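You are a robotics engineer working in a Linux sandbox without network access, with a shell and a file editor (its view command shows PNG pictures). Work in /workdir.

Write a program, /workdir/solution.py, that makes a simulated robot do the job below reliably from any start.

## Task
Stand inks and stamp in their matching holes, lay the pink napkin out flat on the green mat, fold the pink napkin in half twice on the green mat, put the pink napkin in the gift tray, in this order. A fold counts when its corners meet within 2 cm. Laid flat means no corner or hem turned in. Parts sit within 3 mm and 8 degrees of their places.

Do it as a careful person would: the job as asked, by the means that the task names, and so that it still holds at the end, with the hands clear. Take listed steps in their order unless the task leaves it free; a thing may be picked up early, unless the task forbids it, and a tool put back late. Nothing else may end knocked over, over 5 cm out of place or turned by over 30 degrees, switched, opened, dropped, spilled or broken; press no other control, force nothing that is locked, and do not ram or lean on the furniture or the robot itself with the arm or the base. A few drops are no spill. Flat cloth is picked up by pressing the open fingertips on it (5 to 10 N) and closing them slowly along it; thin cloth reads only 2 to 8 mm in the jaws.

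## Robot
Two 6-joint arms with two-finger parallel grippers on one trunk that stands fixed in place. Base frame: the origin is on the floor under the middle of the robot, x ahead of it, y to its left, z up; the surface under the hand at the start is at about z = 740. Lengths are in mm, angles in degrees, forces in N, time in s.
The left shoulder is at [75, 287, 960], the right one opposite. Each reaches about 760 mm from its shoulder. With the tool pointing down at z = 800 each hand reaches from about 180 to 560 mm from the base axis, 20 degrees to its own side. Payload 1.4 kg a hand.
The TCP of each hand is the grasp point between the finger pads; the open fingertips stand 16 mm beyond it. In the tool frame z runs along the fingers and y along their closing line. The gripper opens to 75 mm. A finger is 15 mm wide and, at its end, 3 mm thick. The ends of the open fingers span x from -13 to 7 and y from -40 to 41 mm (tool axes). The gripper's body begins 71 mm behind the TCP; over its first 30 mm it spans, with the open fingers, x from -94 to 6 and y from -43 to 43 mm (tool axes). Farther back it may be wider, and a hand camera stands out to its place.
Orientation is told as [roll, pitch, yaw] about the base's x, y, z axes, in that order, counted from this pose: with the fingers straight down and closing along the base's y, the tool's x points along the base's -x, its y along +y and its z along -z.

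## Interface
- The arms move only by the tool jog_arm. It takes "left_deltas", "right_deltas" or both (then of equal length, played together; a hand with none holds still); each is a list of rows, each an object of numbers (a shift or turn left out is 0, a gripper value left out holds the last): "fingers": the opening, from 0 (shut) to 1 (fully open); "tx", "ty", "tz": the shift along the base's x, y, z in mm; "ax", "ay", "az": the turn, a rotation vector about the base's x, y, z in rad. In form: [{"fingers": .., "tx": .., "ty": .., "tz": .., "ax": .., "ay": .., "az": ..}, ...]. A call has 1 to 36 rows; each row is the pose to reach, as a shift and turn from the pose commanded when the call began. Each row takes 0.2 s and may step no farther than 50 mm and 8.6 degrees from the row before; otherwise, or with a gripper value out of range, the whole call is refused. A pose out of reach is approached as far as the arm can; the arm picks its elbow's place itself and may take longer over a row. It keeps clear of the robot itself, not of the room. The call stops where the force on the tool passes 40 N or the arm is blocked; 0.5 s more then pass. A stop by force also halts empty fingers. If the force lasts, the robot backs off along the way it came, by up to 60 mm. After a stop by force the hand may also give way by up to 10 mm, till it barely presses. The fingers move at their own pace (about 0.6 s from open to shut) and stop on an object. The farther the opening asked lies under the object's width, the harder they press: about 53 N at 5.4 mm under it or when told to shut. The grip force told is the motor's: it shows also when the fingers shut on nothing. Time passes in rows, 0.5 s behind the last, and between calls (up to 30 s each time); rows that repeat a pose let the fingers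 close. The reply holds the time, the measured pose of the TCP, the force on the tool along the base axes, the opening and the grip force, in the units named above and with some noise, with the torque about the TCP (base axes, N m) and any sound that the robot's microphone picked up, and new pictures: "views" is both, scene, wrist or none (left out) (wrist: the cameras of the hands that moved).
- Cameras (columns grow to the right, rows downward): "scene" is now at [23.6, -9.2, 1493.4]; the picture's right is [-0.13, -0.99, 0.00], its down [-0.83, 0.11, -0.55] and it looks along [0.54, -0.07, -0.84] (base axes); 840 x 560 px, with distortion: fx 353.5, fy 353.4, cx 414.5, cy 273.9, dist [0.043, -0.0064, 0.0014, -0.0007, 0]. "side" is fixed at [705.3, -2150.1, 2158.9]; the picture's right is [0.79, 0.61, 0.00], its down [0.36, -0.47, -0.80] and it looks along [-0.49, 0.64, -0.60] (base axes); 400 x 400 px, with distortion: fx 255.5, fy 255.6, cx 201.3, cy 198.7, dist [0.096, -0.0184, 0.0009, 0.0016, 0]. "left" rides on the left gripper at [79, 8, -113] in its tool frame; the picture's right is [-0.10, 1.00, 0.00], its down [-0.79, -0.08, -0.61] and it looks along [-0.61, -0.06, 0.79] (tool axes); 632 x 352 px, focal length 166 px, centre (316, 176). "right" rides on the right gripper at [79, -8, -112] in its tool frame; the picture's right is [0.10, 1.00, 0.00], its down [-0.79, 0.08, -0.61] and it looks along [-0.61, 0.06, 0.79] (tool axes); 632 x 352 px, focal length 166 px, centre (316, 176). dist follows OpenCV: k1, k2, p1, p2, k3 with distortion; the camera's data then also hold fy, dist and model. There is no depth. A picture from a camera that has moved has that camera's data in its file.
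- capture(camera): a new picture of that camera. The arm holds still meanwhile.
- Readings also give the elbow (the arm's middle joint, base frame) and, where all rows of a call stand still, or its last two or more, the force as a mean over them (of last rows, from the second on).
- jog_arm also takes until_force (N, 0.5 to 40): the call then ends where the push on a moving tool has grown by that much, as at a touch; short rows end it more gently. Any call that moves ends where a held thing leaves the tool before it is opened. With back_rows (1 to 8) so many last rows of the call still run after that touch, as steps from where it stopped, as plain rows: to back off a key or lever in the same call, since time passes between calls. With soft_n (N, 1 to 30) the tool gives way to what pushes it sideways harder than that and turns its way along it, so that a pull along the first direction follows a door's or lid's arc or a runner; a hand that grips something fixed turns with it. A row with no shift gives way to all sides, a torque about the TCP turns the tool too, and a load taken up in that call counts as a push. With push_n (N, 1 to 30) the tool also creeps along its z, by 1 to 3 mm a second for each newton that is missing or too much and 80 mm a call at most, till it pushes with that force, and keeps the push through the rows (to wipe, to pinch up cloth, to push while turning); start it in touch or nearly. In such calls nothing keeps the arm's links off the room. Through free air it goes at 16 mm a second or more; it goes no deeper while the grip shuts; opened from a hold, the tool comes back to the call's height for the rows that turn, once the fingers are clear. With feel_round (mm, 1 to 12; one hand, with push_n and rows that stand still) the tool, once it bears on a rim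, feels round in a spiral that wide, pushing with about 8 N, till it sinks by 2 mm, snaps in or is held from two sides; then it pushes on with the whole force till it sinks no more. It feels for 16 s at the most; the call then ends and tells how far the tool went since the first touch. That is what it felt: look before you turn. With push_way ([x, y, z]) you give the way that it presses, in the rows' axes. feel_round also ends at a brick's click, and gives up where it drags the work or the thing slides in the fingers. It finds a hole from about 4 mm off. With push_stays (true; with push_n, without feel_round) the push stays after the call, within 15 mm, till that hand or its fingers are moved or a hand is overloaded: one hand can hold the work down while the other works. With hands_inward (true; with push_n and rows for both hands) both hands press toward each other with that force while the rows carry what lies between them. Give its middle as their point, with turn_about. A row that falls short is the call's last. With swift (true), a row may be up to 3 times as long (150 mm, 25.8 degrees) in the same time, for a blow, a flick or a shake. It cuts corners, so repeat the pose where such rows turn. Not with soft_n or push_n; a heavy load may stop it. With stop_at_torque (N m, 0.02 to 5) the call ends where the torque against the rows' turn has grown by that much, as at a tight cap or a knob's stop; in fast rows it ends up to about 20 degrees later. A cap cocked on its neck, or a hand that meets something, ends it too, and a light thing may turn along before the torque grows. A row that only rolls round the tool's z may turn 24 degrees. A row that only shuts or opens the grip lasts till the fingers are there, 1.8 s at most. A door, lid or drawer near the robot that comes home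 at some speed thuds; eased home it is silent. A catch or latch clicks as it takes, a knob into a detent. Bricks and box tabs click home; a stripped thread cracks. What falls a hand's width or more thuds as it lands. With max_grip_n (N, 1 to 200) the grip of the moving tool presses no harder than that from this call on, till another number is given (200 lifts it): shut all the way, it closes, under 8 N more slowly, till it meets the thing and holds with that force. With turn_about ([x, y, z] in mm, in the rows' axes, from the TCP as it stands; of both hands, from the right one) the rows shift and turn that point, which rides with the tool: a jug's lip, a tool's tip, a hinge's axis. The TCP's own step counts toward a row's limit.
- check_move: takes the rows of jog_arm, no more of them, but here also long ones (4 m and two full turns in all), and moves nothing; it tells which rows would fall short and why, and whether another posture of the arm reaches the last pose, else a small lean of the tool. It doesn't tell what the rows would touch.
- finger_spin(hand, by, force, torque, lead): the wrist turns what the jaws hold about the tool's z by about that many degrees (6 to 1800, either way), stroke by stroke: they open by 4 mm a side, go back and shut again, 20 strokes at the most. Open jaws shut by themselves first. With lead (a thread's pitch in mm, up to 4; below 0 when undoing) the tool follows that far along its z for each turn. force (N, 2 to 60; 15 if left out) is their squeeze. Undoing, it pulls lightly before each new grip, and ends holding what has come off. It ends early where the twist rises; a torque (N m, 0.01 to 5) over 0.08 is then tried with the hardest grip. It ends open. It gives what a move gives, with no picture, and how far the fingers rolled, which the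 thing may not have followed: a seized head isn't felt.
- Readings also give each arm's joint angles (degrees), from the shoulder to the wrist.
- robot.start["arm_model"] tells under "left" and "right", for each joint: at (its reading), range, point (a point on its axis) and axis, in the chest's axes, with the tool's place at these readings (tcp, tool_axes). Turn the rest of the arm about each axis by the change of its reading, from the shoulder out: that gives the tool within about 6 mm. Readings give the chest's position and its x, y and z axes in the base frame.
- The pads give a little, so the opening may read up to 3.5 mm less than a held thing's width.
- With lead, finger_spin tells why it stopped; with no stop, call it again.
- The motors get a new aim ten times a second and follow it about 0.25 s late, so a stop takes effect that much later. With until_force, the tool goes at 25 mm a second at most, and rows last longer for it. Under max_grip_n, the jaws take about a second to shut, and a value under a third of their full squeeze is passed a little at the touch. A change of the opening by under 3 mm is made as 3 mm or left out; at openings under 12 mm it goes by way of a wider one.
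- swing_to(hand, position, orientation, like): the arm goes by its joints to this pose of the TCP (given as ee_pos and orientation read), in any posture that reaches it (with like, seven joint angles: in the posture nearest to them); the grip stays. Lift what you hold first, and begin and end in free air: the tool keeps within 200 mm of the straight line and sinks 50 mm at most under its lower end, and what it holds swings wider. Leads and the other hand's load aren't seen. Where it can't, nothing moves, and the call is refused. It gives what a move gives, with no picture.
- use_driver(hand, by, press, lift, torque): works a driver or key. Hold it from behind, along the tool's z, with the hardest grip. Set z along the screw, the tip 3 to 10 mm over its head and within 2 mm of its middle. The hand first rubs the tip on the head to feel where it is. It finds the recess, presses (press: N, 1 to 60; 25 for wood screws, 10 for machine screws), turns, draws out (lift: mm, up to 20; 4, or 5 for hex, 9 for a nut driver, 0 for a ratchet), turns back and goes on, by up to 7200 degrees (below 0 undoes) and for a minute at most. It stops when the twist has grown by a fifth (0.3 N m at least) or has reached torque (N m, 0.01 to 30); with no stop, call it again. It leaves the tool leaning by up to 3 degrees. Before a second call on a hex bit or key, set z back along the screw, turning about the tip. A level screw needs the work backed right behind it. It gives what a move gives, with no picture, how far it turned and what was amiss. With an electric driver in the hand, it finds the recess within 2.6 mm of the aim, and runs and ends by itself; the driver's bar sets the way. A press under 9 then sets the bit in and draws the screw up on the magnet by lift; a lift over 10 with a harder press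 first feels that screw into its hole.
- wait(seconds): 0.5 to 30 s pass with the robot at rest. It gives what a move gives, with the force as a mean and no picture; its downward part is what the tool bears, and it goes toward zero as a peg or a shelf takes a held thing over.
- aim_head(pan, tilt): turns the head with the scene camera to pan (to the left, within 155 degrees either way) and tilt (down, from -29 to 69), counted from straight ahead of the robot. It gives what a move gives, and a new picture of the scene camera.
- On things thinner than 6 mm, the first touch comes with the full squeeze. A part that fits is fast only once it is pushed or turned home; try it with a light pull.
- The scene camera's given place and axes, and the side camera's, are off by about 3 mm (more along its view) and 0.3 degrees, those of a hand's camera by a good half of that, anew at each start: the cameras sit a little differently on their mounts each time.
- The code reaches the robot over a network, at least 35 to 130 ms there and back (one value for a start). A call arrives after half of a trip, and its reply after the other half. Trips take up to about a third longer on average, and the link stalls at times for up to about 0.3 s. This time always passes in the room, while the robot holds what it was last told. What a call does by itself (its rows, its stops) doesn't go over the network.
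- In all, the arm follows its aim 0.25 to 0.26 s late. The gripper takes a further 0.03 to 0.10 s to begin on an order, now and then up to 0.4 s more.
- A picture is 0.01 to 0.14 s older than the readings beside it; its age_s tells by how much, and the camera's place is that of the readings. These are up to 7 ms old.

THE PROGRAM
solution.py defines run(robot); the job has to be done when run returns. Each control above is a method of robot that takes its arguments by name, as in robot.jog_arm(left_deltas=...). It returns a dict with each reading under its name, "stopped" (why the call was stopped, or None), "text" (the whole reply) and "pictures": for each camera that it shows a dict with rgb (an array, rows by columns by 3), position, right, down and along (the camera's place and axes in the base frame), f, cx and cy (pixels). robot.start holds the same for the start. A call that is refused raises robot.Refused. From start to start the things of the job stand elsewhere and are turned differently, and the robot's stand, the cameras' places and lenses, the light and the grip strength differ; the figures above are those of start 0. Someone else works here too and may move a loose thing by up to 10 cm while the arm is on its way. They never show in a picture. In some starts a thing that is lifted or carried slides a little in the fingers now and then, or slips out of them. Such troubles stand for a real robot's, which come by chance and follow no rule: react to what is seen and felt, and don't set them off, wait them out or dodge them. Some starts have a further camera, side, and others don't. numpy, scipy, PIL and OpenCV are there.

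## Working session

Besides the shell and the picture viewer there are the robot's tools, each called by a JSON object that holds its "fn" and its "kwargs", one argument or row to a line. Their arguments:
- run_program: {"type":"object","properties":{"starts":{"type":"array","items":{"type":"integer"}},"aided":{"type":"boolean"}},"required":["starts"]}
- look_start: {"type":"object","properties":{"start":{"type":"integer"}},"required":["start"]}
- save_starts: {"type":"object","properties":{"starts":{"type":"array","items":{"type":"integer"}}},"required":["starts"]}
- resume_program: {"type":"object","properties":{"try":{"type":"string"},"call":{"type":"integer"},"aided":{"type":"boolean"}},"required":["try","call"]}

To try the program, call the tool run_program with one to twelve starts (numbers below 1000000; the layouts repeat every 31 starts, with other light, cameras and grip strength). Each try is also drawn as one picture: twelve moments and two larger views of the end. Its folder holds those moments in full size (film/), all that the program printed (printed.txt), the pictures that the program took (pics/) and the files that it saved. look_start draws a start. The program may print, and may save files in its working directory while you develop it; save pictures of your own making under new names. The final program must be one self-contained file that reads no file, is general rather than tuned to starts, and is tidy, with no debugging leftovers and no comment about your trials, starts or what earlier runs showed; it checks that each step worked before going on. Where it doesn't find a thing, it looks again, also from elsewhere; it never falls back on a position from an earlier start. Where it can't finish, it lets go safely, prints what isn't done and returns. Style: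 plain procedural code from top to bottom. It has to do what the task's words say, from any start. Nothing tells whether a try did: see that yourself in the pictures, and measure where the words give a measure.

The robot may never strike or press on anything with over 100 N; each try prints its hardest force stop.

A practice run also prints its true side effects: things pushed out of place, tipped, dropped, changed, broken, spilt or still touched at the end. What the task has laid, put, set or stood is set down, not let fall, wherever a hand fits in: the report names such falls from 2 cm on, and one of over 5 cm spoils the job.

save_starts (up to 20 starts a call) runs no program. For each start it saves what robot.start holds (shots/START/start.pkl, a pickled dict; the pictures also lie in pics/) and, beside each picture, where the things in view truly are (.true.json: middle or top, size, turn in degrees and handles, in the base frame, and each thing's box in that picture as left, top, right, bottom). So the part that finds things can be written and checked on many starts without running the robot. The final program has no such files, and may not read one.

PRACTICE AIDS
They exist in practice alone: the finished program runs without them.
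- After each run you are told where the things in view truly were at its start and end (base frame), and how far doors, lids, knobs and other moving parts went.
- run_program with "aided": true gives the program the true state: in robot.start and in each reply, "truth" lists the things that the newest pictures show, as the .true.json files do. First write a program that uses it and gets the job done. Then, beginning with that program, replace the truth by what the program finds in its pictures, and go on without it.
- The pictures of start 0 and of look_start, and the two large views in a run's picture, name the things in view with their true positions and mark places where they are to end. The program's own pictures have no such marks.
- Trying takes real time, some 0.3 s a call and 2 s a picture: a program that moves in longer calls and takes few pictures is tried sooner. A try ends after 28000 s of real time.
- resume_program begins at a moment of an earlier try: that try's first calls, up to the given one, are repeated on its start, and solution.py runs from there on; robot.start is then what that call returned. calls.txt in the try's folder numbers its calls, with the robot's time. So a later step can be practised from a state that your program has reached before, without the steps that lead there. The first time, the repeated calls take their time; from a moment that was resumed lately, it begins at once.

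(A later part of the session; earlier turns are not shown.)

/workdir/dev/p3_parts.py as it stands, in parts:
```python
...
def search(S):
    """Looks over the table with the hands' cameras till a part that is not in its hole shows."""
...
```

```bash
cd /workdir/dev; cat p6_tray.py; python3 t55.py | tail -42
```

```text
# ---------------------------------------------------------------- moving the tray, and putting the napkin in it

# Where the tray can be held: (u, v) on a wall and the wall's way in degrees.
WALL_GRIPS = ([(u, v, way) for u in (-103, 103) for v in (-45, -15, 20, 60, 105) for way in (-90, 90)]
              + [(u, 138, way) for u in (-60, 0, 60) for way in (0, 180)])
WALL_OPENING = 20.0
# The way of the fingertips in towing the packet in, as (distance from the middle of the tray's floor, height).
TOW = ((180, 50), (100, 52), (20, 36), (-50, 20), (-106, 16))


def with_tray(S, frame):
    """The scene as it would be with the tray in another frame."""
    scene = dict(S, tray=frame)
    scene['feet'] = {colour: hole_place(scene, colour) for colour in S['placed']}
    return scene


def on_wall(frame, hold, height):
    """The left hand's pose with its fingertips astride the tray's wall, at a height over the rim."""
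    u, v, way, lean = hold
    return tips_at(from_frame(frame, [u, v], RIM_Z + height), tool(np.degrees(frame[2]) + way, lean))


def way_between(start, goal, count):
    return np.linspace(start, np.r_[goal[:2], start[2] + wrap(goal[2] - start[2], 2 * np.pi)], count)


def wall_grip(S, goal, packet=None):
    """The best (cost, hold) for carrying the tray to a frame, with the fingers clear of a packet that lies in it."""
    points = hand_points(WALL_OPENING)
    points, best = points[points[:, 2] < -20], (np.inf, None)
    scenes = [with_tray(S, frame) for frame in way_between(S['tray'], goal, 3)]
    for u, v, way in WALL_GRIPS:
        bias = np.hypot(u, v + 30) / 6 - 17 + abs(v + 30) / 15
        if packet is not None:
            bias += 3 * max(22 - np.linalg.norm(packet - from_frame(S['tray'], [u, v], 0)[:2], axis=1).min(), 0)
        for lean in sorted(range(-15, 42, 4), key=lambda lean: abs(lean - 5)):
            cost = bias + abs(lean - 5) / 5
            for scene in scenes:
                if cost < best[0]:
                    cost += max(strain(scene, 'left', on_wall(scene['tray'], (u, v, way, lean), z), points) for z in (-16, 40))
            best = min(best, (cost, (u, v, way, lean)), key=lambda entry: entry[0])
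    return best


def carry_tray(S, goal, packet=None):
    """Lifts the tray a little by its wall and sets it down in another frame."""
    cost, hold = wall_grip(S, goal, packet)
    say('carry tray', S['tray'] * [1, 1, 57.3], goal * [1, 1, 57.3], cost, hold)  #DEV
    frames = way_between(S['tray'], goal, 6)
    if cost > 150 or not travel(S, 'left', on_wall(frames[0], hold, 15), hold=1, fingers={'left': WALL_OPENING}):
        return
    settle(S, ['left'], 2, 3)
    move(S, {'left': on_wall(frames[0], hold, -15)}, step=10, hold=1)
    settle(S, ['left'], 2.5, 2)
    if miss(S, 'left')[2] < 6:
        grip(S, {'left': [13, 7, 0, 0]}, rows=4)
        say('wall', width(S, 'left'), miss(S, 'left'))  #DEV
        if (0.9 < width(S, 'left') < 9 and move(S, {'left': on_wall(frames[0], hold, 3)}, step=6, hold=1)
                and move(S, {'left': [on_wall(frame, hold, 3) for frame in frames[1:]]}, step=12, turn=3, hold=2)):
            settle(S, ['left'], 3, 2)
        p, R = S['aim']['left']
        move(S, {'left': (at(p, on_wall(goal, hold, -17)[0][2]), R)}, step=6, hold=2)
    let_go(S, 'left', WALL_OPENING)


def move_tray(S, goal, within=12.0, loaded=False):
    """Brings the tray to a frame and checks that it got there.  loaded: the folded napkin lies in it."""
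    for count in range(5):
        pic = look_for_tray(S)
        off = S['tray'] - goal
        say('tray off', off[:2], wrap(np.degrees(off[2])))  #DEV
        if np.linalg.norm(off[:2]) < within and abs(wrap(np.degrees(off[2]))) < within / 2:
            return True
        if count < 4:
            packet = napkin_outline(pic, S['mat'], FLOOR_Z + 10) if loaded else None
            steps = [frame for frame in way_between(S['tray'], goal, 4)[:0:-1] if wall_grip(S, frame, packet)[0] < 90]
            carry_tray(S, steps[0] if steps else goal, packet)
    return False


def tray_faults(S, frames):
    """By how many mm the tray, in each of these frames, would come too near the wall, the trunk or the table's edge."""
    rim = in_frames(frames, oblong(-TRAY_HALF[0], *TRAY_HALF))
    return np.maximum([rim[..., 1].max(1) - S['mat'][1] - WALL_FROM_MAT + 25, TRUNK_X + 25 - rim[..., 0].min(1),
                       S['mat'][0] - 165 - frames[:, 0]], 0).sum(0)


def make_room(S):
    """Moves the tray to the left where it, or what stands in it, is in the way of the work on the mat."""
    def lack(frames):
        rim = in_frames(frames, oblong(-TRAY_HALF[0], *TRAY_HALF))[..., 1].min(1)
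        holes = in_frames(frames, list(HOLES.values()))[..., 1].min(1)
        return np.maximum(max(S['mat'][1] + 200, 130) - rim, max(S['mat'][1] + 230, 230) - holes)

    if lack(S['tray'][None])[0] > 0:
        changes = grid([-40, 0, 40], np.arange(10, 330, 10), np.radians(np.arange(-90, 91, 10)))
        frames = S['tray'] + changes
        costs = 2 * np.maximum(lack(frames) + 25, 0) + 5 * tray_faults(S, frames) + np.abs(changes) @ [0.1, 0.1, 12]
        move_tray(S, min(frames[np.argsort(costs)[:12]], key=lambda frame: wall_grip(S, frame)[0] // 20), 20)


def closed_corner(line):
    """The frame at the packet's near left corner, where all its layers join; its x runs along the diagonal."""
    corners = four_corners(line)
    middle = corners.mean(0)
    corner = corners[((corners - middle) @ toward(115)).argmax()]
    frame = np.r_[corner, np.radians(heading(middle - corner))]
    return np.r_[from_frame(frame, [to_frame(frame, line)[:, 0].min(), 0], 0)[:2], frame[2]]


def towing(S, frame, ahead, height):
    """The pose of the left hand with its fingertips on a frame's x axis, and closing along it."""
    point, yaw = from_frame(frame, [ahead, 0], MAT_Z + height), wrap(np.degrees(frame[2]) + 110, 180) - 20
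    return max((tips_at(point, tool(yaw, lean)) for lean in range(4, 42, 2)), key=lambda pose: min(margin(S, 'left', *pose), 8))


def nip(S, corner, inside):
    """Grips the packet's corner: one finger rests on it, and the other one comes up to that from outside."""
    openings = np.linspace(inside + 10, 0, 7)
    above = [towing(S, corner, inside - openings[0] / 2, height) for height in (50, 15)]
    if not (travel(S, 'left', above[0], hold=1, fingers={'left': openings[0]}) and move(S, {'left': above[1]}, step=15, hold=1)):
        return False
    settle(S, ['left'], 2, 3)
    a = nap()  #DEV
    poses = [pressing(S, 'left', towing(S, corner, inside - opening / 2, 2), 2.5) for opening in openings]
    move(S, {'left': poses[0]}, step=8, hold=2)
    if not move(S, {'left': poses[1:]}, hold=2, fingers={'left': openings[1:]}):
        grip(S, {'left': 0})
    say('nip', inside, corner * [1, 1, 57.3], width(S, 'left'), to_frame(corner, tips(S, 'left')), gaps().max(), (to_frame(corner, nap()) - to_frame(corner, a)).T.round().tolist())  #DEV
    return move(S, {'left': towing(S, corner, inside - 8, 12)}, step=8, hold=1) and holds_cloth(S, 'left')


def lane(tray, slant):
    """The frame in the middle of the tray's floor whose x runs to one (slant 1) or the other (-1) of its free corners."""
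    return np.r_[from_frame(tray, FLOOR_MIDDLE, 0)[:2], tray[2] + np.radians(90 + 45 * slant)]


def dock(S, corner):
    """The frame for the tray that has a free corner just before the packet's corner, and the slant of the lane from there."""
    options = []
    for swerve, slant in grid(np.arange(-40, 21, 4), [-1, 1]):
        way = corner[2] + np.radians(swerve)
        turn = way - np.radians(90 + 45 * slant)
        frame = np.r_[from_frame(np.r_[from_frame(np.r_[corner[:2], way], [-190, 0], 0)[:2], turn], -FLOOR_MIDDLE, 0)[:2], turn]
        cost = abs(swerve) / 2 + abs(wrap(np.degrees(turn - S['tray'][2]))) / 15 + tray_faults(S, frame[None])[0] / 2
        cost += strain(with_tray(S, frame), 'left', towing(S, lane(frame, slant), *TOW[-1]), hand_points(20))
        options.append((cost, frame, slant, swerve))
    say('dock', [(round(c), (f * [1, 1, 57.3]).round().tolist(), int(w), int(v)) for c, f, w, v in sorted(options, key=lambda o: o[0])[:3]])  #DEV
    options = sorted(options, key=lambda option: option[0])[:5]
    return min(options, key=lambda option: option[0] + min(wall_grip(S, option[1])[0], 60))[1:3]


def put_in_tray(S, line):
    """Brings the tray up to the packet, and tows that by its closed corner over the wall.  True if it lies neatly inside."""
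    for inside in (25, 28, 25, 31):
        look_for_tray(S)
        frame, slant = dock(S, closed_corner(line))
        if not move_tray(S, frame, 14):
            raise Trouble('the tray cannot be brought up to the napkin')
        line = look_at_napkin(S, z=CLOTH_Z + 4)
        checkpoint(S, 'staged%d' % DEV['calls'])  #DEV
        S['last'] = lane(S['tray'], slant)  #DEV
        if misfit(line, 158, 156) > 22:
            return False
        if nip(S, closed_corner(line), inside):
            move(S, {'left': [towing(S, lane(S['tray'], slant), *stage) for stage in TOW]}, step=10, turn=4, hold=2)
        release(S, ['left'], 20, 12)
        S['tag'] = 'tray'  #DEV
        line = look_at_napkin(S, z=CLOTH_Z + 4)
        judged(S, line)  #DEV
        if off_tray(S, line).min() < 1:
            return lies_in_tray(S, line)
    return False


def lies_in_tray(S, line):
    say('in tray', within_floor(S, line).min().round(), misfit(line, 160, 156))  #DEV
    return within_floor(S, line).min() > -12 and misfit(line, 160, 156) < 30


def take_out(S):
    """Lifts a napkin that has come to lie badly off the tray, and lays it on the mat."""
    for _ in range(4):
        look_for_tray(S)
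        line = look_at_napkin(S)
        if off_tray(S, line).min() > 0:
            return
        cost, *bite = bite_near(S, 'left', line, line.mean(0) + S['dice'].normal(0, 15, 2))
        frame = best_frame(S, frames_round(S, np.arange(0, 360, 30)), oblong(0, 300, 80), [('left', (0, 0), 500), ('left', (330, 0), 520)])
        if cost < np.inf and pinch(S, {'left': bite}, 34, 6):
            lay(S, frame, 330, {'left': (0, None)})
        release(S)
082 0  b 154 160 158 152 | p 109 121 122 119 | x 174 184 175 179 | y -76 -74 -78 -73 | z  20   5   2   5 | 18 159 162
082 1  b 161 154 153 159 | p 124 125 127 145 | x 123 122 112 145 | y -100 -99 -70 -110 | z   8   7   1   1 | 52 155 179
082 1  b 135 154 149 157 | p 105 121 112 124 | x 112 116 106 124 | y -90 -115 -112 -101 | z   5  12   3   7 | 25 152 173
082 11 b 145 155 152 152 | p 122 118 113 110 | x 137 131 118  95 | y -47 -67 -71 -63 | z   9   1   9   5 | 45 163 176
082 13 b 156 151 151 157 | p 119 117 120 127 | x 126 124 123 127 | y -67 -66 -79 -79 | z  13  11   1   2 | 16 160 162
082 15 b 152 159 163 157 | p 122 131 135 132 | x 135 147 128 134 | y -71 -61 -66 -61 | z   9   6   1   1 | 19 162 170
082 16 b 165 149 135 163 | p 126 114 105 136 | x 127 115 100 140 | y -62 -63 -61 -50 | z  18   7   9   1 | 42 168 168
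082 17 b 157 157 156 157 | p 120 124 130 137 | x 132 135 125 140 | y -69 -64 -47 -64 | z   4   3   1   1 | 23 155 162
082 3  b 158 158 158 158 | p 128 137 125 126 | x 134 147 117 132 | y -68 -59 -61 -75 | z   3   1   0   2 | 29 160 165
082 3  b 161 150 141 166 | p 128 116 108 129 | x 130 120 122 140 | y -46 -64 -42 -52 | z  17  12   6   1 | 24 157 167
082 5  b 151 146 160 158 | p 119 118 114 128 | x 115 121 133 143 | y -79 -61 -63 -55 | z   8  18   1   1 | 37 159 170
082 5  b 159 152 142 161 | p 130 130 107 129 | x 131 130 112 139 | y -71 -67 -62 -66 | z  12  10   3   1 | 27 159 163
082 7  b 164 146 135 166 | p 118 120  98 139 | x 128 130 100 137 | y -66 -48 -63 -34 | z   9   1   1   1 | 46 166 171
090 12 b 159 151 154 158 | p 112 124 124 133 | x 108 120 122 137 | y -100 -84 -77 -69 | z   6   2   1   1 | 42 164 181
090 12 b 149 160 159 151 | p 102 110 123 126 | x 100 116 120 127 | y -87 -88 -83 -73 | z  14  13   3  12 | 30 163 164
090 14 b 159 158 153 158 | p 111 125 123 133 | x 124 141 126 141 | y -73 -59 -64 -58 | z   1   4   1   3 | 22 166 170
090 14 b 153 158 159 154 | p 113 125 124 123 | x 118 134 131 134 | y -80 -72 -78 -74 | z   3  11   1   5 | 19 163 165
090 18 b 153 156 160 145 | p 104 108 122 112 | x 109 109 124 115 | y -89 -93 -80 -64 | z   7   5   4  13 | 30 163 170
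090 19 b 154 156 154 155 | p 104 119 121 124 | x 113 132 128 130 | y -80 -73 -69 -69 | z   1   3   1   2 | 20 162 171
090 2  b 160 154 152 158 | p 122 122 109 115 | x 128 129 111 118 | y -74 -77 -93 -92 | z  20   1   5   7 | 29 158 170
090 31 b 157 154 152 159 | p 124 134 127 139 | x 124 139 122 139 | y -75 -67 -77 -70 | z   1   2   1   1 | 19 161 168
090 38 b 158 159 149 157 | p 126 126 115 123 | x 128 133 125 132 | y -73 -67 -67 -68 | z   2   1   1   1 | 8 165 166
090 38 b 156 154 156 155 | p 105 120 126 126 | x 117 131 125 129 | y -87 -66 -78 -77 | z   9   9   1   1 | 25 165 167
090 4  b 155 158 155 161 | p 121 125 125 136 | x 121 123 122 136 | y -77 -79 -74 -70 | z   3   2   1   1 | 16 162 163
090 48 b 150 147 130 149 | p 123 124 106 120 | x 128 130 103 127 | y -73 -69 -80 -78 | z  12   1   8   1 | 29 165 167
090 8  b 159 156 155 159 | p 103 122 126 144 | x 119 132 128 158 | y -74 -59 -68 -43 | z   2   4   1   1 | 50 167 186
092 36 b 143 159 160 158 | p 123 144 128 127 | x 128 159 122 129 | y -53 -62 -86 -79 | z   6   1   1   1 | 44 170 178
092 42 b 156 160 159 154 | p 122 133 140 139 | x 131 147 144 151 | y -55 -40 -72 -67 | z   3   3   2   3 | 32 163 173
092 44 b 154 159 149 159 | p 135 144 118 124 | x 138 157 118 129 | y -85 -66 -84 -85 | z   1   5   2   1 | 43 163 175
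092 47 b 154 156 157 159 | p 130 139 144 144 | x 131 146 138 144 | y -67 -76 -85 -84 | z   6   3   2   3 | 21 161 165
092 50 b 149 160 160 156 | p 120 140 142 139 | x 122 143 141 145 | y -74 -76 -77 -73 | z  21   2   2   2 | 29 160 164
095 62 b 154 158 160 158 | p 116 125 127 130 | x 127 138 130 136 | y -68 -65 -77 -73 | z  18   1   1   1 | 20 160 164
095 63 b 156 158 156 158 | p 121 123 126 128 | x 130 133 126 133 | y -76 -72 -77 -74 | z   8   8   1   2 | 11 157 159
095 64 b 149 157 159 157 | p 116 131 123 123 | x 123 144 126 130 | y -76 -68 -76 -76 | z   9  11   6   9 | 22 158 168
095 66 b 158 158 155 158 | p 122 125 129 135 | x 134 136 134 148 | y -70 -67 -65 -54 | z   1   1   1   3 | 21 164 167
095 70 b 139 158 157 158 | p 109 134 126 127 | x 109 133 130 129 | y -52 -67 -77 -75 | z  15   4   1   1 | 35 155 162
095 73 b 151 156 156 158 | p 103 122 123 125 | x 117 133 129 133 | y -81 -48 -58 -59 | z   3   4   1   4 | 37 163 177
095 74 b 143 157 157 160 | p 101 120 124 129 | x 114 129 124 114 | y -66 -70 -75 -59 | z   9   4   1   9 | 20 158 159
095 75 b 154 158 156 157 | p 111 128 123 124 | x 116 133 126 129 | y -85 -73 -76 -76 | z   3   3   1   2 | 21 162 165
095 81 b 161 151 144 160 | p 137 125 113 122 | x 144 129 125 123 | y -72 -73 -75 -78 | z   1   7   1   1 | 21 159 167
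```

```bash
cd /workdir/dev; cat > t60.py <<'E'
import glob,re,numpy as np,collections
rows=[]
for d in sorted(glob.glob('../runs/0[89]*_start*')):
    try: L=open(d+'/printed.txt').read().split('\n')
    except: continue
    prev=None
    for l in L:
        m=re.search(r'RESULT (\w+) \[(.*?)\] area (\S+) rough (\S+) depth \[(.*?)\] z \[(.*?)\]',l)
        if m:
            e=np.array(m[2].split(),float);r=dict(d=d[8:],tag=m[1],e=e,area=float(m[3]),rough=float(m[4]),depth=np.array(m[5].split(),float),z=np.array(m[6].split(),float),prev=prev)
            r['bad']=e[4:].min()<426 or e[:4].min()<299
            rows.append(r);prev=r
        m=re.search(r'JUDGE fold1 \[(.*?)\]',l)
        if m and prev: prev['f1']=sorted(np.array(m[1].split(),float))[1]
        m=re.search(r'JUDGE fold2 \[(.*?)\]',l)
        if m and prev and np.array(m[1].split(),float).max()<100: prev['f2']=np.array(m[1].split(),float).max()
print('P(bad|rough)')
for a,b in ((0,5),(5,6),(6,7),(7,8),(8,9),(9,10),(10,12),(12,15)):
    s=[r for r in rows if a<=r['rough']<b];print(a,b,len(s),round(np.mean([r['bad'] for r in s]),2))
print('transitions')
for tag in ('iron','pull','stretch','comb','spread','flip','hang'):
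    for a,b in ((0,6),(6,8),(8,10.5),(10.5,15),(15,26),(26,60)):
        s=[r for r in rows if r['tag'].startswith(tag) and r['prev'] and a<=r['prev']['rough']<b]
        if s:
            c=collections.Counter((int(r['prev']['bad']),int(r['bad'])) for r in s)
            print(tag,a,b,'g>g %d g>b %d b>g %d b>b %d'%(c[0,0],c[0,1],c[1,0],c[1,1]),'d diag %.1f d rough %.1f'%(np.median([r['e'][4:].min()-r['prev']['e'][4:].min() for r in s]),np.median([min(r['rough'],99)-r['prev']['rough'] for r in s])))
print('folds')
for r in sorted([r for r in rows if 'f1' in r],key=lambda r:r['e'][4:].min()):
    print(r['d'][:3],r['d'][9:],'diag',int(r['e'][4:].min()),int(r['e'][4:].max()),'z',int(r['z'].max()),'r',r['rough'],'>',int(r['f1']),int(r.get('f2',-1)),end=' | ')
E
python3 t60.py
```

```text
P(bad|rough)
0 5 21 0.05
5 6 51 0.08
6 7 49 0.14
7 8 44 0.36
8 9 67 0.63
9 10 37 0.84
10 12 76 0.91
12 15 111 0.96
transitions
iron 0 6 g>g 13 g>b 1 b>g 0 b>b 1 d diag 2.0 d rough 0.1
iron 6 8 g>g 22 g>b 0 b>g 3 b>b 5 d diag 1.0 d rough -0.6
iron 8 10.5 g>g 10 g>b 0 b>g 8 b>b 17 d diag 3.0 d rough -0.7
iron 10.5 15 g>g 3 g>b 0 b>g 6 b>b 51 d diag 2.5 d rough -1.2
iron 15 26 g>g 0 g>b 0 b>g 6 b>b 57 d diag 5.0 d rough -0.8
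iron 26 60 g>g 0 g>b 0 b>g 0 b>b 12 d diag 4.5 d rough -0.9
pull 0 6 g>g 8 g>b 0 b>g 1 b>b 0 d diag 1.0 d rough 0.5
pull 6 8 g>g 9 g>b 0 b>g 1 b>b 1 d diag 2.0 d rough -0.4
pull 8 10.5 g>g 4 g>b 1 b>g 5 b>b 13 d diag 2.0 d rough -0.4
pull 10.5 15 g>g 4 g>b 0 b>g 1 b>b 32 d diag 2.0 d rough 0.0
pull 15 26 g>g 0 g>b 0 b>g 4 b>b 28 d diag 4.5 d rough -3.3
pull 26 60 g>g 0 g>b 0 b>g 0 b>b 6 d diag 0.0 d rough -1.2
stretch 0 6 g>g 8 g>b 0 b>g 1 b>b 0 d diag 0.0 d rough 0.1
stretch 6 8 g>g 6 g>b 0 b>g 1 b>b 2 d diag 1.0 d rough -0.1
stretch 8 10.5 g>g 6 g>b 0 b>g 1 b>b 10 d diag 0.0 d rough -0.1
stretch 10.5 15 g>g 0 g>b 0 b>g 0 b>b 10 d diag 0.0 d rough 0.0
comb 0 6 g>g 1 g>b 0 b>g 0 b>b 0 d diag 5.0 d rough -0.1
comb 6 8 g>g 17 g>b 2 b>g 0 b>b 6 d diag 0.0 d rough -0.1
comb 8 10.5 g>g 7 g>b 0 b>g 3 b>b 15 d diag 0.0 d rough -0.1
comb 10.5 15 g>g 3 g>b 0 b>g 3 b>b 35 d diag 2.0 d rough -0.3
comb 15 26 g>g 0 g>b 1 b>g 2 b>b 14 d diag 3.0 d rough -2.5
comb 26 60 g>g 0 g>b 0 b>g 0 b>b 9 d diag -1.0 d rough 0.2
spread 8 10.5 g>g 1 g>b 1 b>g 0 b>b 9 d diag -3.0 d rough 1.1
spread 10.5 15 g>g 0 g>b 0 b>g 0 b>b 18 d diag -7.5 d rough 1.4
spread 15 26 g>g 0 g>b 0 b>g 1 b>b 3 d diag -15.0 d rough -1.8
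spread 26 60 g>g 0 g>b 0 b>g 5 b>b 31 d diag 38.0 d rough -23.9
flip 8 10.5 g>g 0 g>b 0 b>g 0 b>b 1 d diag -72.0 d rough 46.6
flip 10.5 15 g>g 0 g>b 0 b>g 0 b>b 1 d diag -66.0 d rough 50.5
flip 15 26 g>g 0 g>b 0 b>g 0 b>b 2 d diag -65.0 d rough 29.5
flip 26 60 g>g 0 g>b 0 b>g 0 b>b 1 d diag 21.0 d rough 7.7
folds
090 31 diag 406 443 z 15 r 7.4 > 40 -1 | 095 74 diag 415 439 z 15 r 7.3 > 14 20 | 095 70 diag 419 442 z 11 r 7.9 > 28 35 | 090 9 diag 421 441 z 3 r 7.1 > 19 -1 | 090 48 diag 424 437 z 10 r 5.8 > 7 29 | 095 67 diag 424 440 z 10 r 5.5 > 28 -1 | 090 12 diag 427 448 z 11 r 5.5 > 11 30 | 091 1 diag 427 442 z 13 r 8.0 > 21 -1 | 095 67 diag 427 444 z 10 r 5.0 > 42 -1 | 090 18 diag 428 444 z 17 r 7.7 > 21 30 | 095 67 diag 428 444 z 10 r 5.1 > 31 -1 | 090 18 diag 429 443 z 1 r 5.8 > 12 -1 | 091 8 diag 429 439 z 14 r 7.2 > 18 -1 | 092 50 diag 429 447 z 17 r 4.3 > 21 29 | 090 2 diag 430 443 z 13 r 6.3 > 11 29 | 095 73 diag 430 442 z 5 r 4.6 > 18 37 | 090 9 diag 432 443 z 8 r 5.8 > 15 -1 | 091 11 diag 432 445 z 9 r 4.0 > 9 -1 | 091 38 diag 432 443 z 5 r 5.8 > 5 -1 | 091 9 diag 432 439 z 13 r 7.1 > 19 -1 | 090 8 diag 433 441 z 11 r 6.6 > 20 -1 | 090 14 diag 434 445 z 5 r 3.8 > 5 22 | 090 4 diag 434 436 z 12 r 5.1 > 30 -1 | 091 31 diag 434 443 z 6 r 6.3 > 7 -1 | 095 64 diag 434 445 z 10 r 7.2 > 8 22 | 090 38 diag 435 446 z 7 r 5.7 > 12 8 | 095 81 diag 435 443 z 5 r 5.6 > 18 21 | 090 18 diag 436 446 z 4 r 5.0 > 13 -1 | 090 31 diag 436 441 z 9 r 5.6 > 7 19 | 090 38 diag 436 439 z 7 r 4.8 > 2 25 | 092 42 diag 436 439 z 6 r 5.2 > 9 88 | 090 12 diag 437 444 z 9 r 5.6 > 9 42 | 090 14 diag 437 441 z 6 r 5.2 > 7 19 | 091 19 diag 437 439 z 13 r 5.0 > 56 -1 | 092 37 diag 437 442 z 10 r 5.7 > 2 -1 | 092 42 diag 437 441 z 11 r 4.2 > 5 32 | 095 75 diag 437 439 z 11 r 6.3 > 4 21 | 091 13 diag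 438 441 z 4 r 4.7 > 9 -1 | 091 2 diag 438 441 z 2 r 5.0 > 5 -1 | 092 34 diag 438 448 z 5 r 4.9 > 11 -1 | 092 46 diag 438 444 z 12 r 3.7 > 13 68 | 095 63 diag 438 439 z 12 r 5.4 > 15 -1 | 095 63 diag 438 442 z 2 r 3.9 > 5 11 | 090 8 diag 439 444 z 6 r 6.6 > 5 50 | 091 14 diag 439 444 z 7 r 5.0 > 7 -1 | 092 34 diag 439 445 z 8 r 7.0 > 7 -1 | 092 36 diag 439 447 z 7 r 4.6 > 21 44 | 095 62 diag 439 443 z 9 r 7.8 > 11 20 | 091 12 diag 440 441 z 5 r 5.2 > 7 -1 | 092 47 diag 440 440 z 4 r 6.7 > 2 21 | 090 19 diag 441 442 z 1 r 5.8 > 2 20 | 091 4 diag 441 446 z 2 r 5.6 > 5 -1 | 092 44 diag 441 442 z 1 r 5.7 > 12 43 | 095 66 diag 441 444 z 7 r 4.5 > 9 21 | 090 4 diag 442 443 z 4 r 6.4 > 5 16 | 
```

```bash
cd /workdir/dev; cat > t61.py <<'E'
import glob,re,numpy as np,ast
out=[]
for d in sorted(glob.glob('../runs/09*_start*')):
    try: L=open(d+'/printed.txt').read().split('\n')
    except: continue
    dep=None;pend=[]
    for l in L:
        m=re.search(r'RESULT (\w+) \[(.*?)\] area (\S+) rough (\S+) depth \[(.*?)\] z \[(.*?)\]',l)
        if m:
            dep=np.array(m[5].split(),float);rough=float(m[4])
        m=re.search(r'ironed (\{.*?\}) (\[.*?\]) (\[\[.*?\]\]) (\[\[.*?\]\]) (\[\[.*?\]\]) \[(.*?)\] \[(.*?)\]',l)
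        if m:
            own,low,end,mv=[ast.literal_eval(m[k]) for k in (2,3,4,5)];z0,z1=[np.array(m[k].split(),float) for k in (6,7)]
            for i,k in enumerate(own): out.append([d[8:11]+'/'+d[17:],k,dep[k],z0[k],z1[k],np.hypot(*mv[k]),low[i],end[i]])
        m=re.search(r'RESULT iron\w \[(.*?)\] area (\S+) rough (\S+) depth \[(.*?)\] z \[(.*?)\]',l)
        if m:
            for o in out[-2:]:
                if len(o)==8: o+=[dep[o[1]],np.array(m[5].split(),float)[o[1]]]
s=[o for o in out if len(o)==10 and o[3]>=8]
print(len(out),len(s))
for o in sorted(s,key=lambda o:-o[2])[:60]: print('%s c%d d%d z%d > pressed z%d moved %d low %s end %s > d%d z%d'%tuple(o))
E
python3 t61.py
```

```text
441 91
090/47 c3 d23 z12 > pressed z19 moved 42 low [-1, 5, 0] end [-1, 5] > d23 z18
090/9 c1 d19 z17 > pressed z4 moved 58 low [3, 5, -3] end [2, 5] > d6 z18
090/19 c1 d17 z26 > pressed z28 moved 38 low [-7, -3, -4] end [-8, -4] > d18 z26
095/71 c3 d17 z15 > pressed z7 moved 16 low [-6, 0, -4] end [-6, -1] > d20 z13
090/19 c1 d16 z11 > pressed z6 moved 18 low [-4, -4, -4] end [-5, -4] > d14 z15
091/8 c1 d16 z21 > pressed z3 moved 45 low [-5, 3, -2] end [-6, 4] > d2 z13
090/19 c1 d15 z10 > pressed z9 moved 18 low [-7, -2, -5] end [-7, -3] > d17 z14
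092/50 c1 d13 z17 > pressed z16 moved 31 low [-7, 1, -4] end [-2, -1] > d11 z19
095/70 c1 d13 z13 > pressed z3 moved 9 low [-3, -1, -3] end [-2, -2] > d13 z11
092/32 c0 d11 z13 > pressed z13 moved 26 low [-4, -1, -3] end [-3, -1] > d12 z13
090/18 c1 d10 z12 > pressed z0 moved 25 low [-3, 1, -1] end [1, 2] > d0 z18
092/50 c1 d10 z17 > pressed z16 moved 23 low [-9, -3, -5] end [-8, -3] > d9 z17
092/50 c1 d10 z18 > pressed z6 moved 23 low [-7, 0, -4] end [-3, -2] > d3 z15
091/19 c2 d6 z19 > pressed z0 moved 10 low [-1, 3, -2] end [0, 3] > d2 z12
091/8 c3 d6 z15 > pressed z0 moved 21 low [-2, -1, -2] end [-3, -1] > d-1 z13
092/37 c3 d6 z22 > pressed z9 moved 39 low [-2, 1, -4] end [-3, 2] > d-3 z20
090/38 c3 d5 z9 > pressed z4 moved 14 low [-2, 2, -3] end [-3, 2] > d2 z7
092/48 c1 d5 z17 > pressed z0 moved 15 low [-2, -2, -5] end [-1, -2] > d0 z6
095/74 c1 d5 z9 > pressed z1 moved 8 low [-5, -1, -3] end [-2, 0] > d7 z6
090/8 c1 d4 z13 > pressed z2 moved 34 low [-6, 5, -5] end [-4, 6] > d-3 z1
090/9 c3 d4 z8 > pressed z9 moved 6 low [4, 0, -2] end [3, -1] > d3 z9
095/67 c1 d4 z10 > pressed z10 moved 0 low [-3, -1, -3] end [-4, -1] > d4 z10
095/67 c1 d4 z13 > pressed z9 moved 10 low [0, -3, -2] end [-1, -3] > d1 z10
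090/4 c3 d3 z16 > pressed z3 moved 19 low [-1, 2, -1] end [3, 3] > d-2 z12
092/46 c1 d3 z13 > pressed z10 moved 6 low [-3, 3, -1] end [-4, 3] > d2 z12
095/67 c1 d3 z10 > pressed z8 moved 9 low [-4, 0, -4] end [-2, -1] > d4 z10
095/74 c3 d3 z16 > pressed z0 moved 18 low [-4, 0, -3] end [1, 1] > d0 z17
090/31 c3 d2 z11 > pressed z4 moved 18 low [-4, 2, -4] end [-4, 2] > d-1 z10
090/9 c3 d2 z9 > pressed z5 moved 16 low [1, 4, -2] end [0, 3] > d-1 z8
091/11 c3 d2 z12 > pressed z7 moved 22 low [-4, 0, -2] end [1, -1] > d-1 z13
091/9 c3 d2 z16 > pressed z4 moved 11 low [-1, 1, -1] end [-2, 1] > d2 z12
092/32 c0 d2 z12 > pressed z11 moved 17 low [-2, -3, -3] end [-2, -3] > d3 z12
092/32 c3 d2 z9 > pressed z3 moved 4 low [0, -2, 1] end [-1, -2] > d0 z7
092/37 c2 d2 z11 > pressed z6 moved 18 low [-2, 5, -2] end [0, 1] > d4 z14
095/62 c0 d2 z10 > pressed z3 moved 1 low [-1, 2, -1] end [0, 4] > d1 z8
090/4 c1 d1 z9 > pressed z10 moved 14 low [-6, -3, -3] end [-8, -2] > d1 z9
090/47 c3 d1 z13 > pressed z8 moved 36 low [-2, 4, 0] end [-3, 4] > d-1 z10
091/1 c1 d1 z14 > pressed z14 moved 54 low [-4, 0, -2] end [-4, 0] > d0 z14
091/31 c2 d1 z10 > pressed z2 moved 22 low [-5, 5, -2] end [-3, 5] > d-2 z5
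092/37 c3 d1 z24 > pressed z0 moved 23 low [-2, 1, -3] end [-2, 1] > d-3 z21
092/42 c0 d1 z16 > pressed z0 moved 14 low [-4, 1, -1] end [-2, 1] > d-2 z10
095/62 c1 d1 z8 > pressed z9 moved 13 low [-1, -4, 2] end [-4, -4] > d1 z9
095/62 c1 d1 z9 > pressed z8 moved 0 low [0, -3, 1] end [-2, -3] > d1 z9
095/71 c0 d1 z12 > pressed z0 moved 5 low [2, 5, 7] end [1, 2] > d-1 z10
090/2 c0 d0 z15 > pressed z0 moved 4 low [-1, -1, -2] end [-1, 1] > d1 z11
092/37 c1 d0 z8 > pressed z8 moved 23 low [-9, -3, -3] end [-11, -4] > d0 z8
095/62 c0 d0 z8 > pressed z7 moved 29 low [-2, 5, -1] end [-3, 5] > d-2 z5
090/12 c0 d-1 z8 > pressed z9 moved 3 low [-4, -6, -3] end [-4, -5] > d2 z9
090/31 c2 d-1 z9 > pressed z7 moved 11 low [-1, 6, -2] end [-1, 7] > d0 z10
090/47 c3 d-1 z12 > pressed z9 moved 23 low [2, 1, 5] end [-3, -1] > d-2 z8
090/48 c3 d-1 z10 > pressed z11 moved 1 low [-3, 1, -1] end [3, -2] > d0 z10
090/48 c3 d-1 z9 > pressed z2 moved 4 low [0, -1, -2] end [0, 0] > d0 z9
091/1 c1 d-1 z14 > pressed z15 moved 22 low [-1, -2, -2] end [-1, -2] > d-1 z13
091/9 c0 d-1 z11 > pressed z12 moved 20 low [-5, 4, -2] end [-6, 4] > d0 z11
095/63 c3 d-1 z11 > pressed z15 moved 2 low [-6, 3, -3] end [-7, 3] > d1 z13
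095/70 c2 d-1 z8 > pressed z5 moved 7 low [-4, 3, -2] end [-6, 3] > d-1 z7
090/31 c1 d-2 z8 > pressed z0 moved 2 low [-3, -1, -2] end [-2, -1] > d-2 z8
090/31 c0 d-2 z8 > pressed z0 moved 3 low [-5, 0, -5] end [-2, -1] > d-3 z5
090/38 c1 d-2 z11 > pressed z0 moved 5 low [-5, 1, -2] end [-2, -1] > d-2 z6
090/4 c2 d-2 z8 > pressed z0 moved 3 low [-5, 1, -3] end [-3, 1] > d-2 z4
```

```bash
cd /workdir/dev; grep -n "^def \|^class " p1_base.py p2_see.py p3_parts.py | cut -c1-130; sed -n '/^def withdraw/,/^def [a-v]/p' p3_parts.py | head -40; sed -n '/^def survey/,$p' p3_parts.py | head -60; sed -n '/^def stand_parts/,$p' p3_parts.py
```

```text
p1_base.py:30:def rot(vector):
p1_base.py:34:def rotvec(R):
p1_base.py:38:def unit(v):
p1_base.py:42:def heading(v):
p1_base.py:46:def toward(degrees):
p1_base.py:50:def wrap(degrees, period=360):
p1_base.py:54:def at(xy, z):
p1_base.py:58:def grid(*ranges):
p1_base.py:62:def tool(yaw=0.0, lean=0.0, roll=0.0):
p1_base.py:68:def arm_base(side):
p1_base.py:72:def forward(side, q):
p1_base.py:80:def inverse(side, p, R):
p1_base.py:93:def read_pose(reply, side):
p1_base.py:98:def true_pose(side, model, q):
p1_base.py:104:def joints_for(S, side, p, R):
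p1_base.py:109:def margin(S, side, p, R):
p1_base.py:115:def joints_read(S, side):
p1_base.py:119:def joints_now(S, side):
p1_base.py:124:def hand(S, side):
p1_base.py:128:def friction(q):
p1_base.py:136:class Trouble(Exception):
p1_base.py:140:def send(S, plans, fingers=None, **options):
p1_base.py:174:def start_afresh(S, side):
p1_base.py:188:def between(a, b, share):
p1_base.py:192:def move(S, paths, step=38.0, turn=6.5, hold=0, fingers=None, **options):
p1_base.py:218:def in_small_steps(S, plans):
p1_base.py:235:def miss(S, side):
p1_base.py:241:def settle(S, sides, within=1.5, tries=4):
p1_base.py:257:def tips_at(point, R):
p1_base.py:262:def reaching(S, side, point, yaw=None, lean=10, spare=10, roll=0):
p1_base.py:274:def grip(S, openings, rows=3, **options):
p1_base.py:279:def width(S, side):
p1_base.py:283:def parked(side):
p1_base.py:287:def park(S, sides=tuple(SIDES), **options):
p1_base.py:293:def camera_axes(pic):
p1_base.py:298:def placed(pic, p, R):
p1_base.py:302:def nudged(pic, x):
p1_base.py:306:def project(pic, points):
p1_base.py:318:def rays(pic, pixels):
p1_base.py:325:def on_plane(pic, pixels, z):
p1_base.py:330:def in_picture(pic, pixels, border=2):
p1_base.py:335:def sample(image, pixels):
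p1_base.py:344:def mounted(pic, mount, side, model, q):
p1_base.py:350:def hand_picture(S, side):
p1_base.py:360:def head_picture(S):
p1_base.py:373:def to_frame(frame, points):
p1_base.py:379:def from_frame(frame, points, z):
p1_base.py:385:def smooth(pic, sigma=1.0):
p1_base.py:389:def square(size):
p1_base.py:393:def mat_mask(pic):
p1_base.py:403:def mat_rim(pic, mask):
p1_base.py:421:def off_rim(mat, points):
p1_base.py:425:def softened(errors, scale):
p1_base.py:429:def grid_marks(pic, mat, mask, reach):
p1_base.py:451:def find_mat(pic):
p1_base.py:479:def place_by_mat(pic, mat, rough):
p1_base.py:508:def table_white(pic, mat):
p1_base.py:519:def learn_from(S, side, pic, rough=False):
p1_base.py:542:def calibrate(S, side):
p1_base.py:567:def begin(robot):
p1_base.py:576:def get_ready(S):
p2_see.py:29:def likeness(pic, *colours):
p2_see.py:36:def edge_pixels(pic, sides, arcs, feet, axes, step):
p2_see.py:52:def part_scores(pic, image, shape, feet, axes):
p2_see.py:63:def fit_part(pic, shape, foot, axis, free):
p2_see.py:75:def best_places(scores, places, apart, count):
p2_see.py:84:def standing_parts(pic, colour, low, high, z=TABLE_Z + 1):
p2_see.py:97:def lying_part(pic, colour, near, bias):
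p2_see.py:113:def circle(middle, radius, count):
p2_see.py:118:def tray_scores(pic, images, frames):
p2_see.py:131:def find_tray(pic, low, high):
p2_see.py:155:def place_by_tray(pic, tray, filled):
p3_parts.py:15:def hand_points(opening):
p3_parts.py:24:def off_tray(S, points):
p3_parts.py:29:def within_floor(S, points):
p3_parts.py:34:def room(S, side, pose, points, spared=None):
p3_parts.py:53:def apart(S, poses):
p3_parts.py:66:def strain(S, side, pose, points):
p3_parts.py:75:def best_grasp(S, side, colour, foot, leans, grips, picking):
p3_parts.py:98:def round_the_base(side, start, goal):
p3_parts.py:110:def travel(S, side, goal, clear=870.0, **options):
p3_parts.py:121:def withdraw(S, sides=tuple(SIDES)):
p3_parts.py:138:def hole_place(S, colour):
p3_parts.py:142:def look_for_tray(S):
p3_parts.py:157:def sightings(S, pic, colour, least):
p3_parts.py:164:def note_parts(S, pic):
p3_parts.py:171:def seated(S, pic, colour):
p3_parts.py:177:def survey(S):
p3_parts.py:194:def search(S):
p3_parts.py:206:def sight_part(S, side, colour, foot, reach, least):
p3_parts.py:217:def take_part(S, side, colour, yaw, lean, hold):
p3_parts.py:254:def holding(held, foot, yaw):
p3_parts.py:261:def still_held(S, side, held):
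p3_parts.py:265:def carry_part(S, side, colour, held, foot, yaw):
p3_parts.py:282:def let_go(S, side, opening):
p3_parts.py:290:def set_down(S, side, colour, held, foot, yaw):
p3_parts.py:302:def elbow_room(S, colour, spots):
p3_parts.py:308:def hand_over(S, colour, lean, hold):
p3_parts.py:335:def astride(colour, foot, axis, way, lean):
p3_parts.py:341:def stand_up(S, colour, foot, axis):
p3_parts.py:386:def sight_hole(S, colour):
p3_parts.py:397:def insert_part(S, colour, held, yaw):
p3_parts.py:441:def stand_part(S, colour):
p3_parts.py:462:def stand_parts(S):
def withdraw(S, sides=tuple(SIDES)):
    """Lifts the hands straight up and parks them.  Where that way is barred, they first step ahead or outward."""
    for step in ((0, 0, 0), (38, 0, 16), (8, 38, 16), (30, 24, 16)):
        paths = {}
        for side in sides:
            p, R = S['aim'][side]
            if np.linalg.norm(p - parked(side)[0]) > 25:
                p = p + np.multiply(step, [1, SIDES[side], 1])
                paths[side] = [(p, R)] * any(step) + [(at(p, max(p[2], 880)), R), parked(side)]
        if not paths or move(S, paths, step=44, hold=1):
            break
    for side in S['astray'] & set(sides):
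        start_afresh(S, side)


# ---------------------------------------------------------------- standing the inks and the stamp in their holes

def hole_place(S, colour):
def survey(S):
    """Looks for the tray, the parts and the napkin's heap with the head camera, and gives the picture."""
    before = S.get('tray')
    pic = look_for_tray(S)
    keep(S, pic, 'survey')  #DEV
    if before is None or np.linalg.norm(S['tray'][:2] - before[:2]) > 35:
        S['tray home'] = S['tray']
    S['placed'] = [colour for colour in PARTS if seated(S, pic, colour) > (0.22 if colour in S['placed'] else 0.4)
                   or colour in S['placed'] and not sightings(S, pic, colour, 0.4)]
    S['feet'] = {colour: hole_place(S, colour) for colour in S['placed']}
    note_parts(S, pic)
    cells = from_frame(S['mat'], grid(np.arange(-220, 380, 30), np.arange(-560, 300, 30)), TABLE_Z + 15)
    pink = sample(cv2.blur(likeness(pic, 'pink'), (7, 7)), project(pic, cells)) > 0.6
    S['heap'] = [(x, y, 22, 795) for x, y, _ in cells[pink]]
    return pic


def search(S):
    """Looks over the table with the hands' cameras till a part that is not in its hole shows."""
    for side, ahead, aside in (('right', -60, -330), ('right', 60, -300), ('right', 0, -80), ('left', 0, 120), ('left', 0, 330)):
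        spot = at(np.maximum(S['mat'][:2] + [ahead, aside], [350, -520]), 900)
        found = reaching(S, side, spot, None, 0)
        if found and travel(S, side, tips_at(spot, tool(*found)), hold=2):
            note_parts(S, hand_picture(S, side))
        withdraw(S)
        if len(S['feet']) > len(S['placed']):
            return


def sight_part(S, side, colour, foot, reach, least):
    """Where the hand's camera sees the part standing, near a place, or None."""
    pic = hand_picture(S, side)
    keep(S, pic, colour)  #DEV
    found = standing_parts(pic, colour, foot - reach, foot + reach, foot[2])
    say('sight', colour, [(round(float(a), 2), b - foot) for a, b in found[:2]])  #DEV
    if not found or found[0][0] < least:
        return None
    return fit_part(pic, PARTS[colour], found[0][1], UP, np.eye(6)[:2])[0]


def take_part(S, side, colour, yaw, lean, hold):
    """Grips a standing part.  Gives its foot and axis in the tool's axes, or None if it is not in the hand."""
    foot, R, (height, size) = S['feet'][colour], tool(yaw, lean), hold
    if not travel(S, side, tips_at(foot + UP * 85, R), hold=1, fingers={side: size + 20}):
        return None
    seen = sight_part(S, side, colour, foot, 40, 0.24)
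    if seen is None or np.linalg.norm(seen - foot) > 20:
        S['not found at'][colour].append(foot)
        return None
    move(S, {side: tips_at(seen + UP * 66, R)}, step=20, hold=1)
    settle(S, [side], 3, 2)
    if not move(S, {side: tips_at(seen + UP * height, R)}, step=15, hold=1):
        return None
    settle(S, [side], 2, 3)
    seen = sight_part(S, side, colour, seen, 9, 0.13)
    if seen is None:
        return None
    move(S, {side: tips_at(seen + UP * height, R)}, hold=1)
    settle(S, [side], 1.5, 3)
    grip(S, {side: [size + 10, size + 3, 0, 0, 0]}, rows=5)
def stand_parts(S):
    """Stands each part in its hole, the hole farthest from the left arm first."""
    S.update({'placed': [], 'setbacks': dict.fromkeys(PARTS, 0), 'not found at': {colour: [] for colour in PARTS}})
    for _ in range(45):
        pic = survey(S)
        if len(S['placed']) == len(PARTS):
            S['heap'] = []
            return
        if len(S['feet']) == len(S['placed']):
            search(S)
        todo = [colour for colour in S['feet'] if colour not in S['placed'] and S['setbacks'][colour] < 8]
        if not todo:
            break
        colour = max(todo, key=lambda name: np.linalg.norm(hole_place(S, name)[:2] - arm_base('left')) - 200 * (S['setbacks'][name] // 3))
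        if fallen := S['setbacks'][colour] % 4 < 3 and lying_part(pic, colour, S['feet'][colour], 1.12):
            stand_up(S, colour, *fallen)
        if fallen or not stand_part(S, colour):
            S['setbacks'][colour] += 1
            say('SETBACK', colour)  #DEV
    raise Trouble('not in their holes: ' + ', '.join(colour for colour in PARTS if colour not in S['placed']))
```

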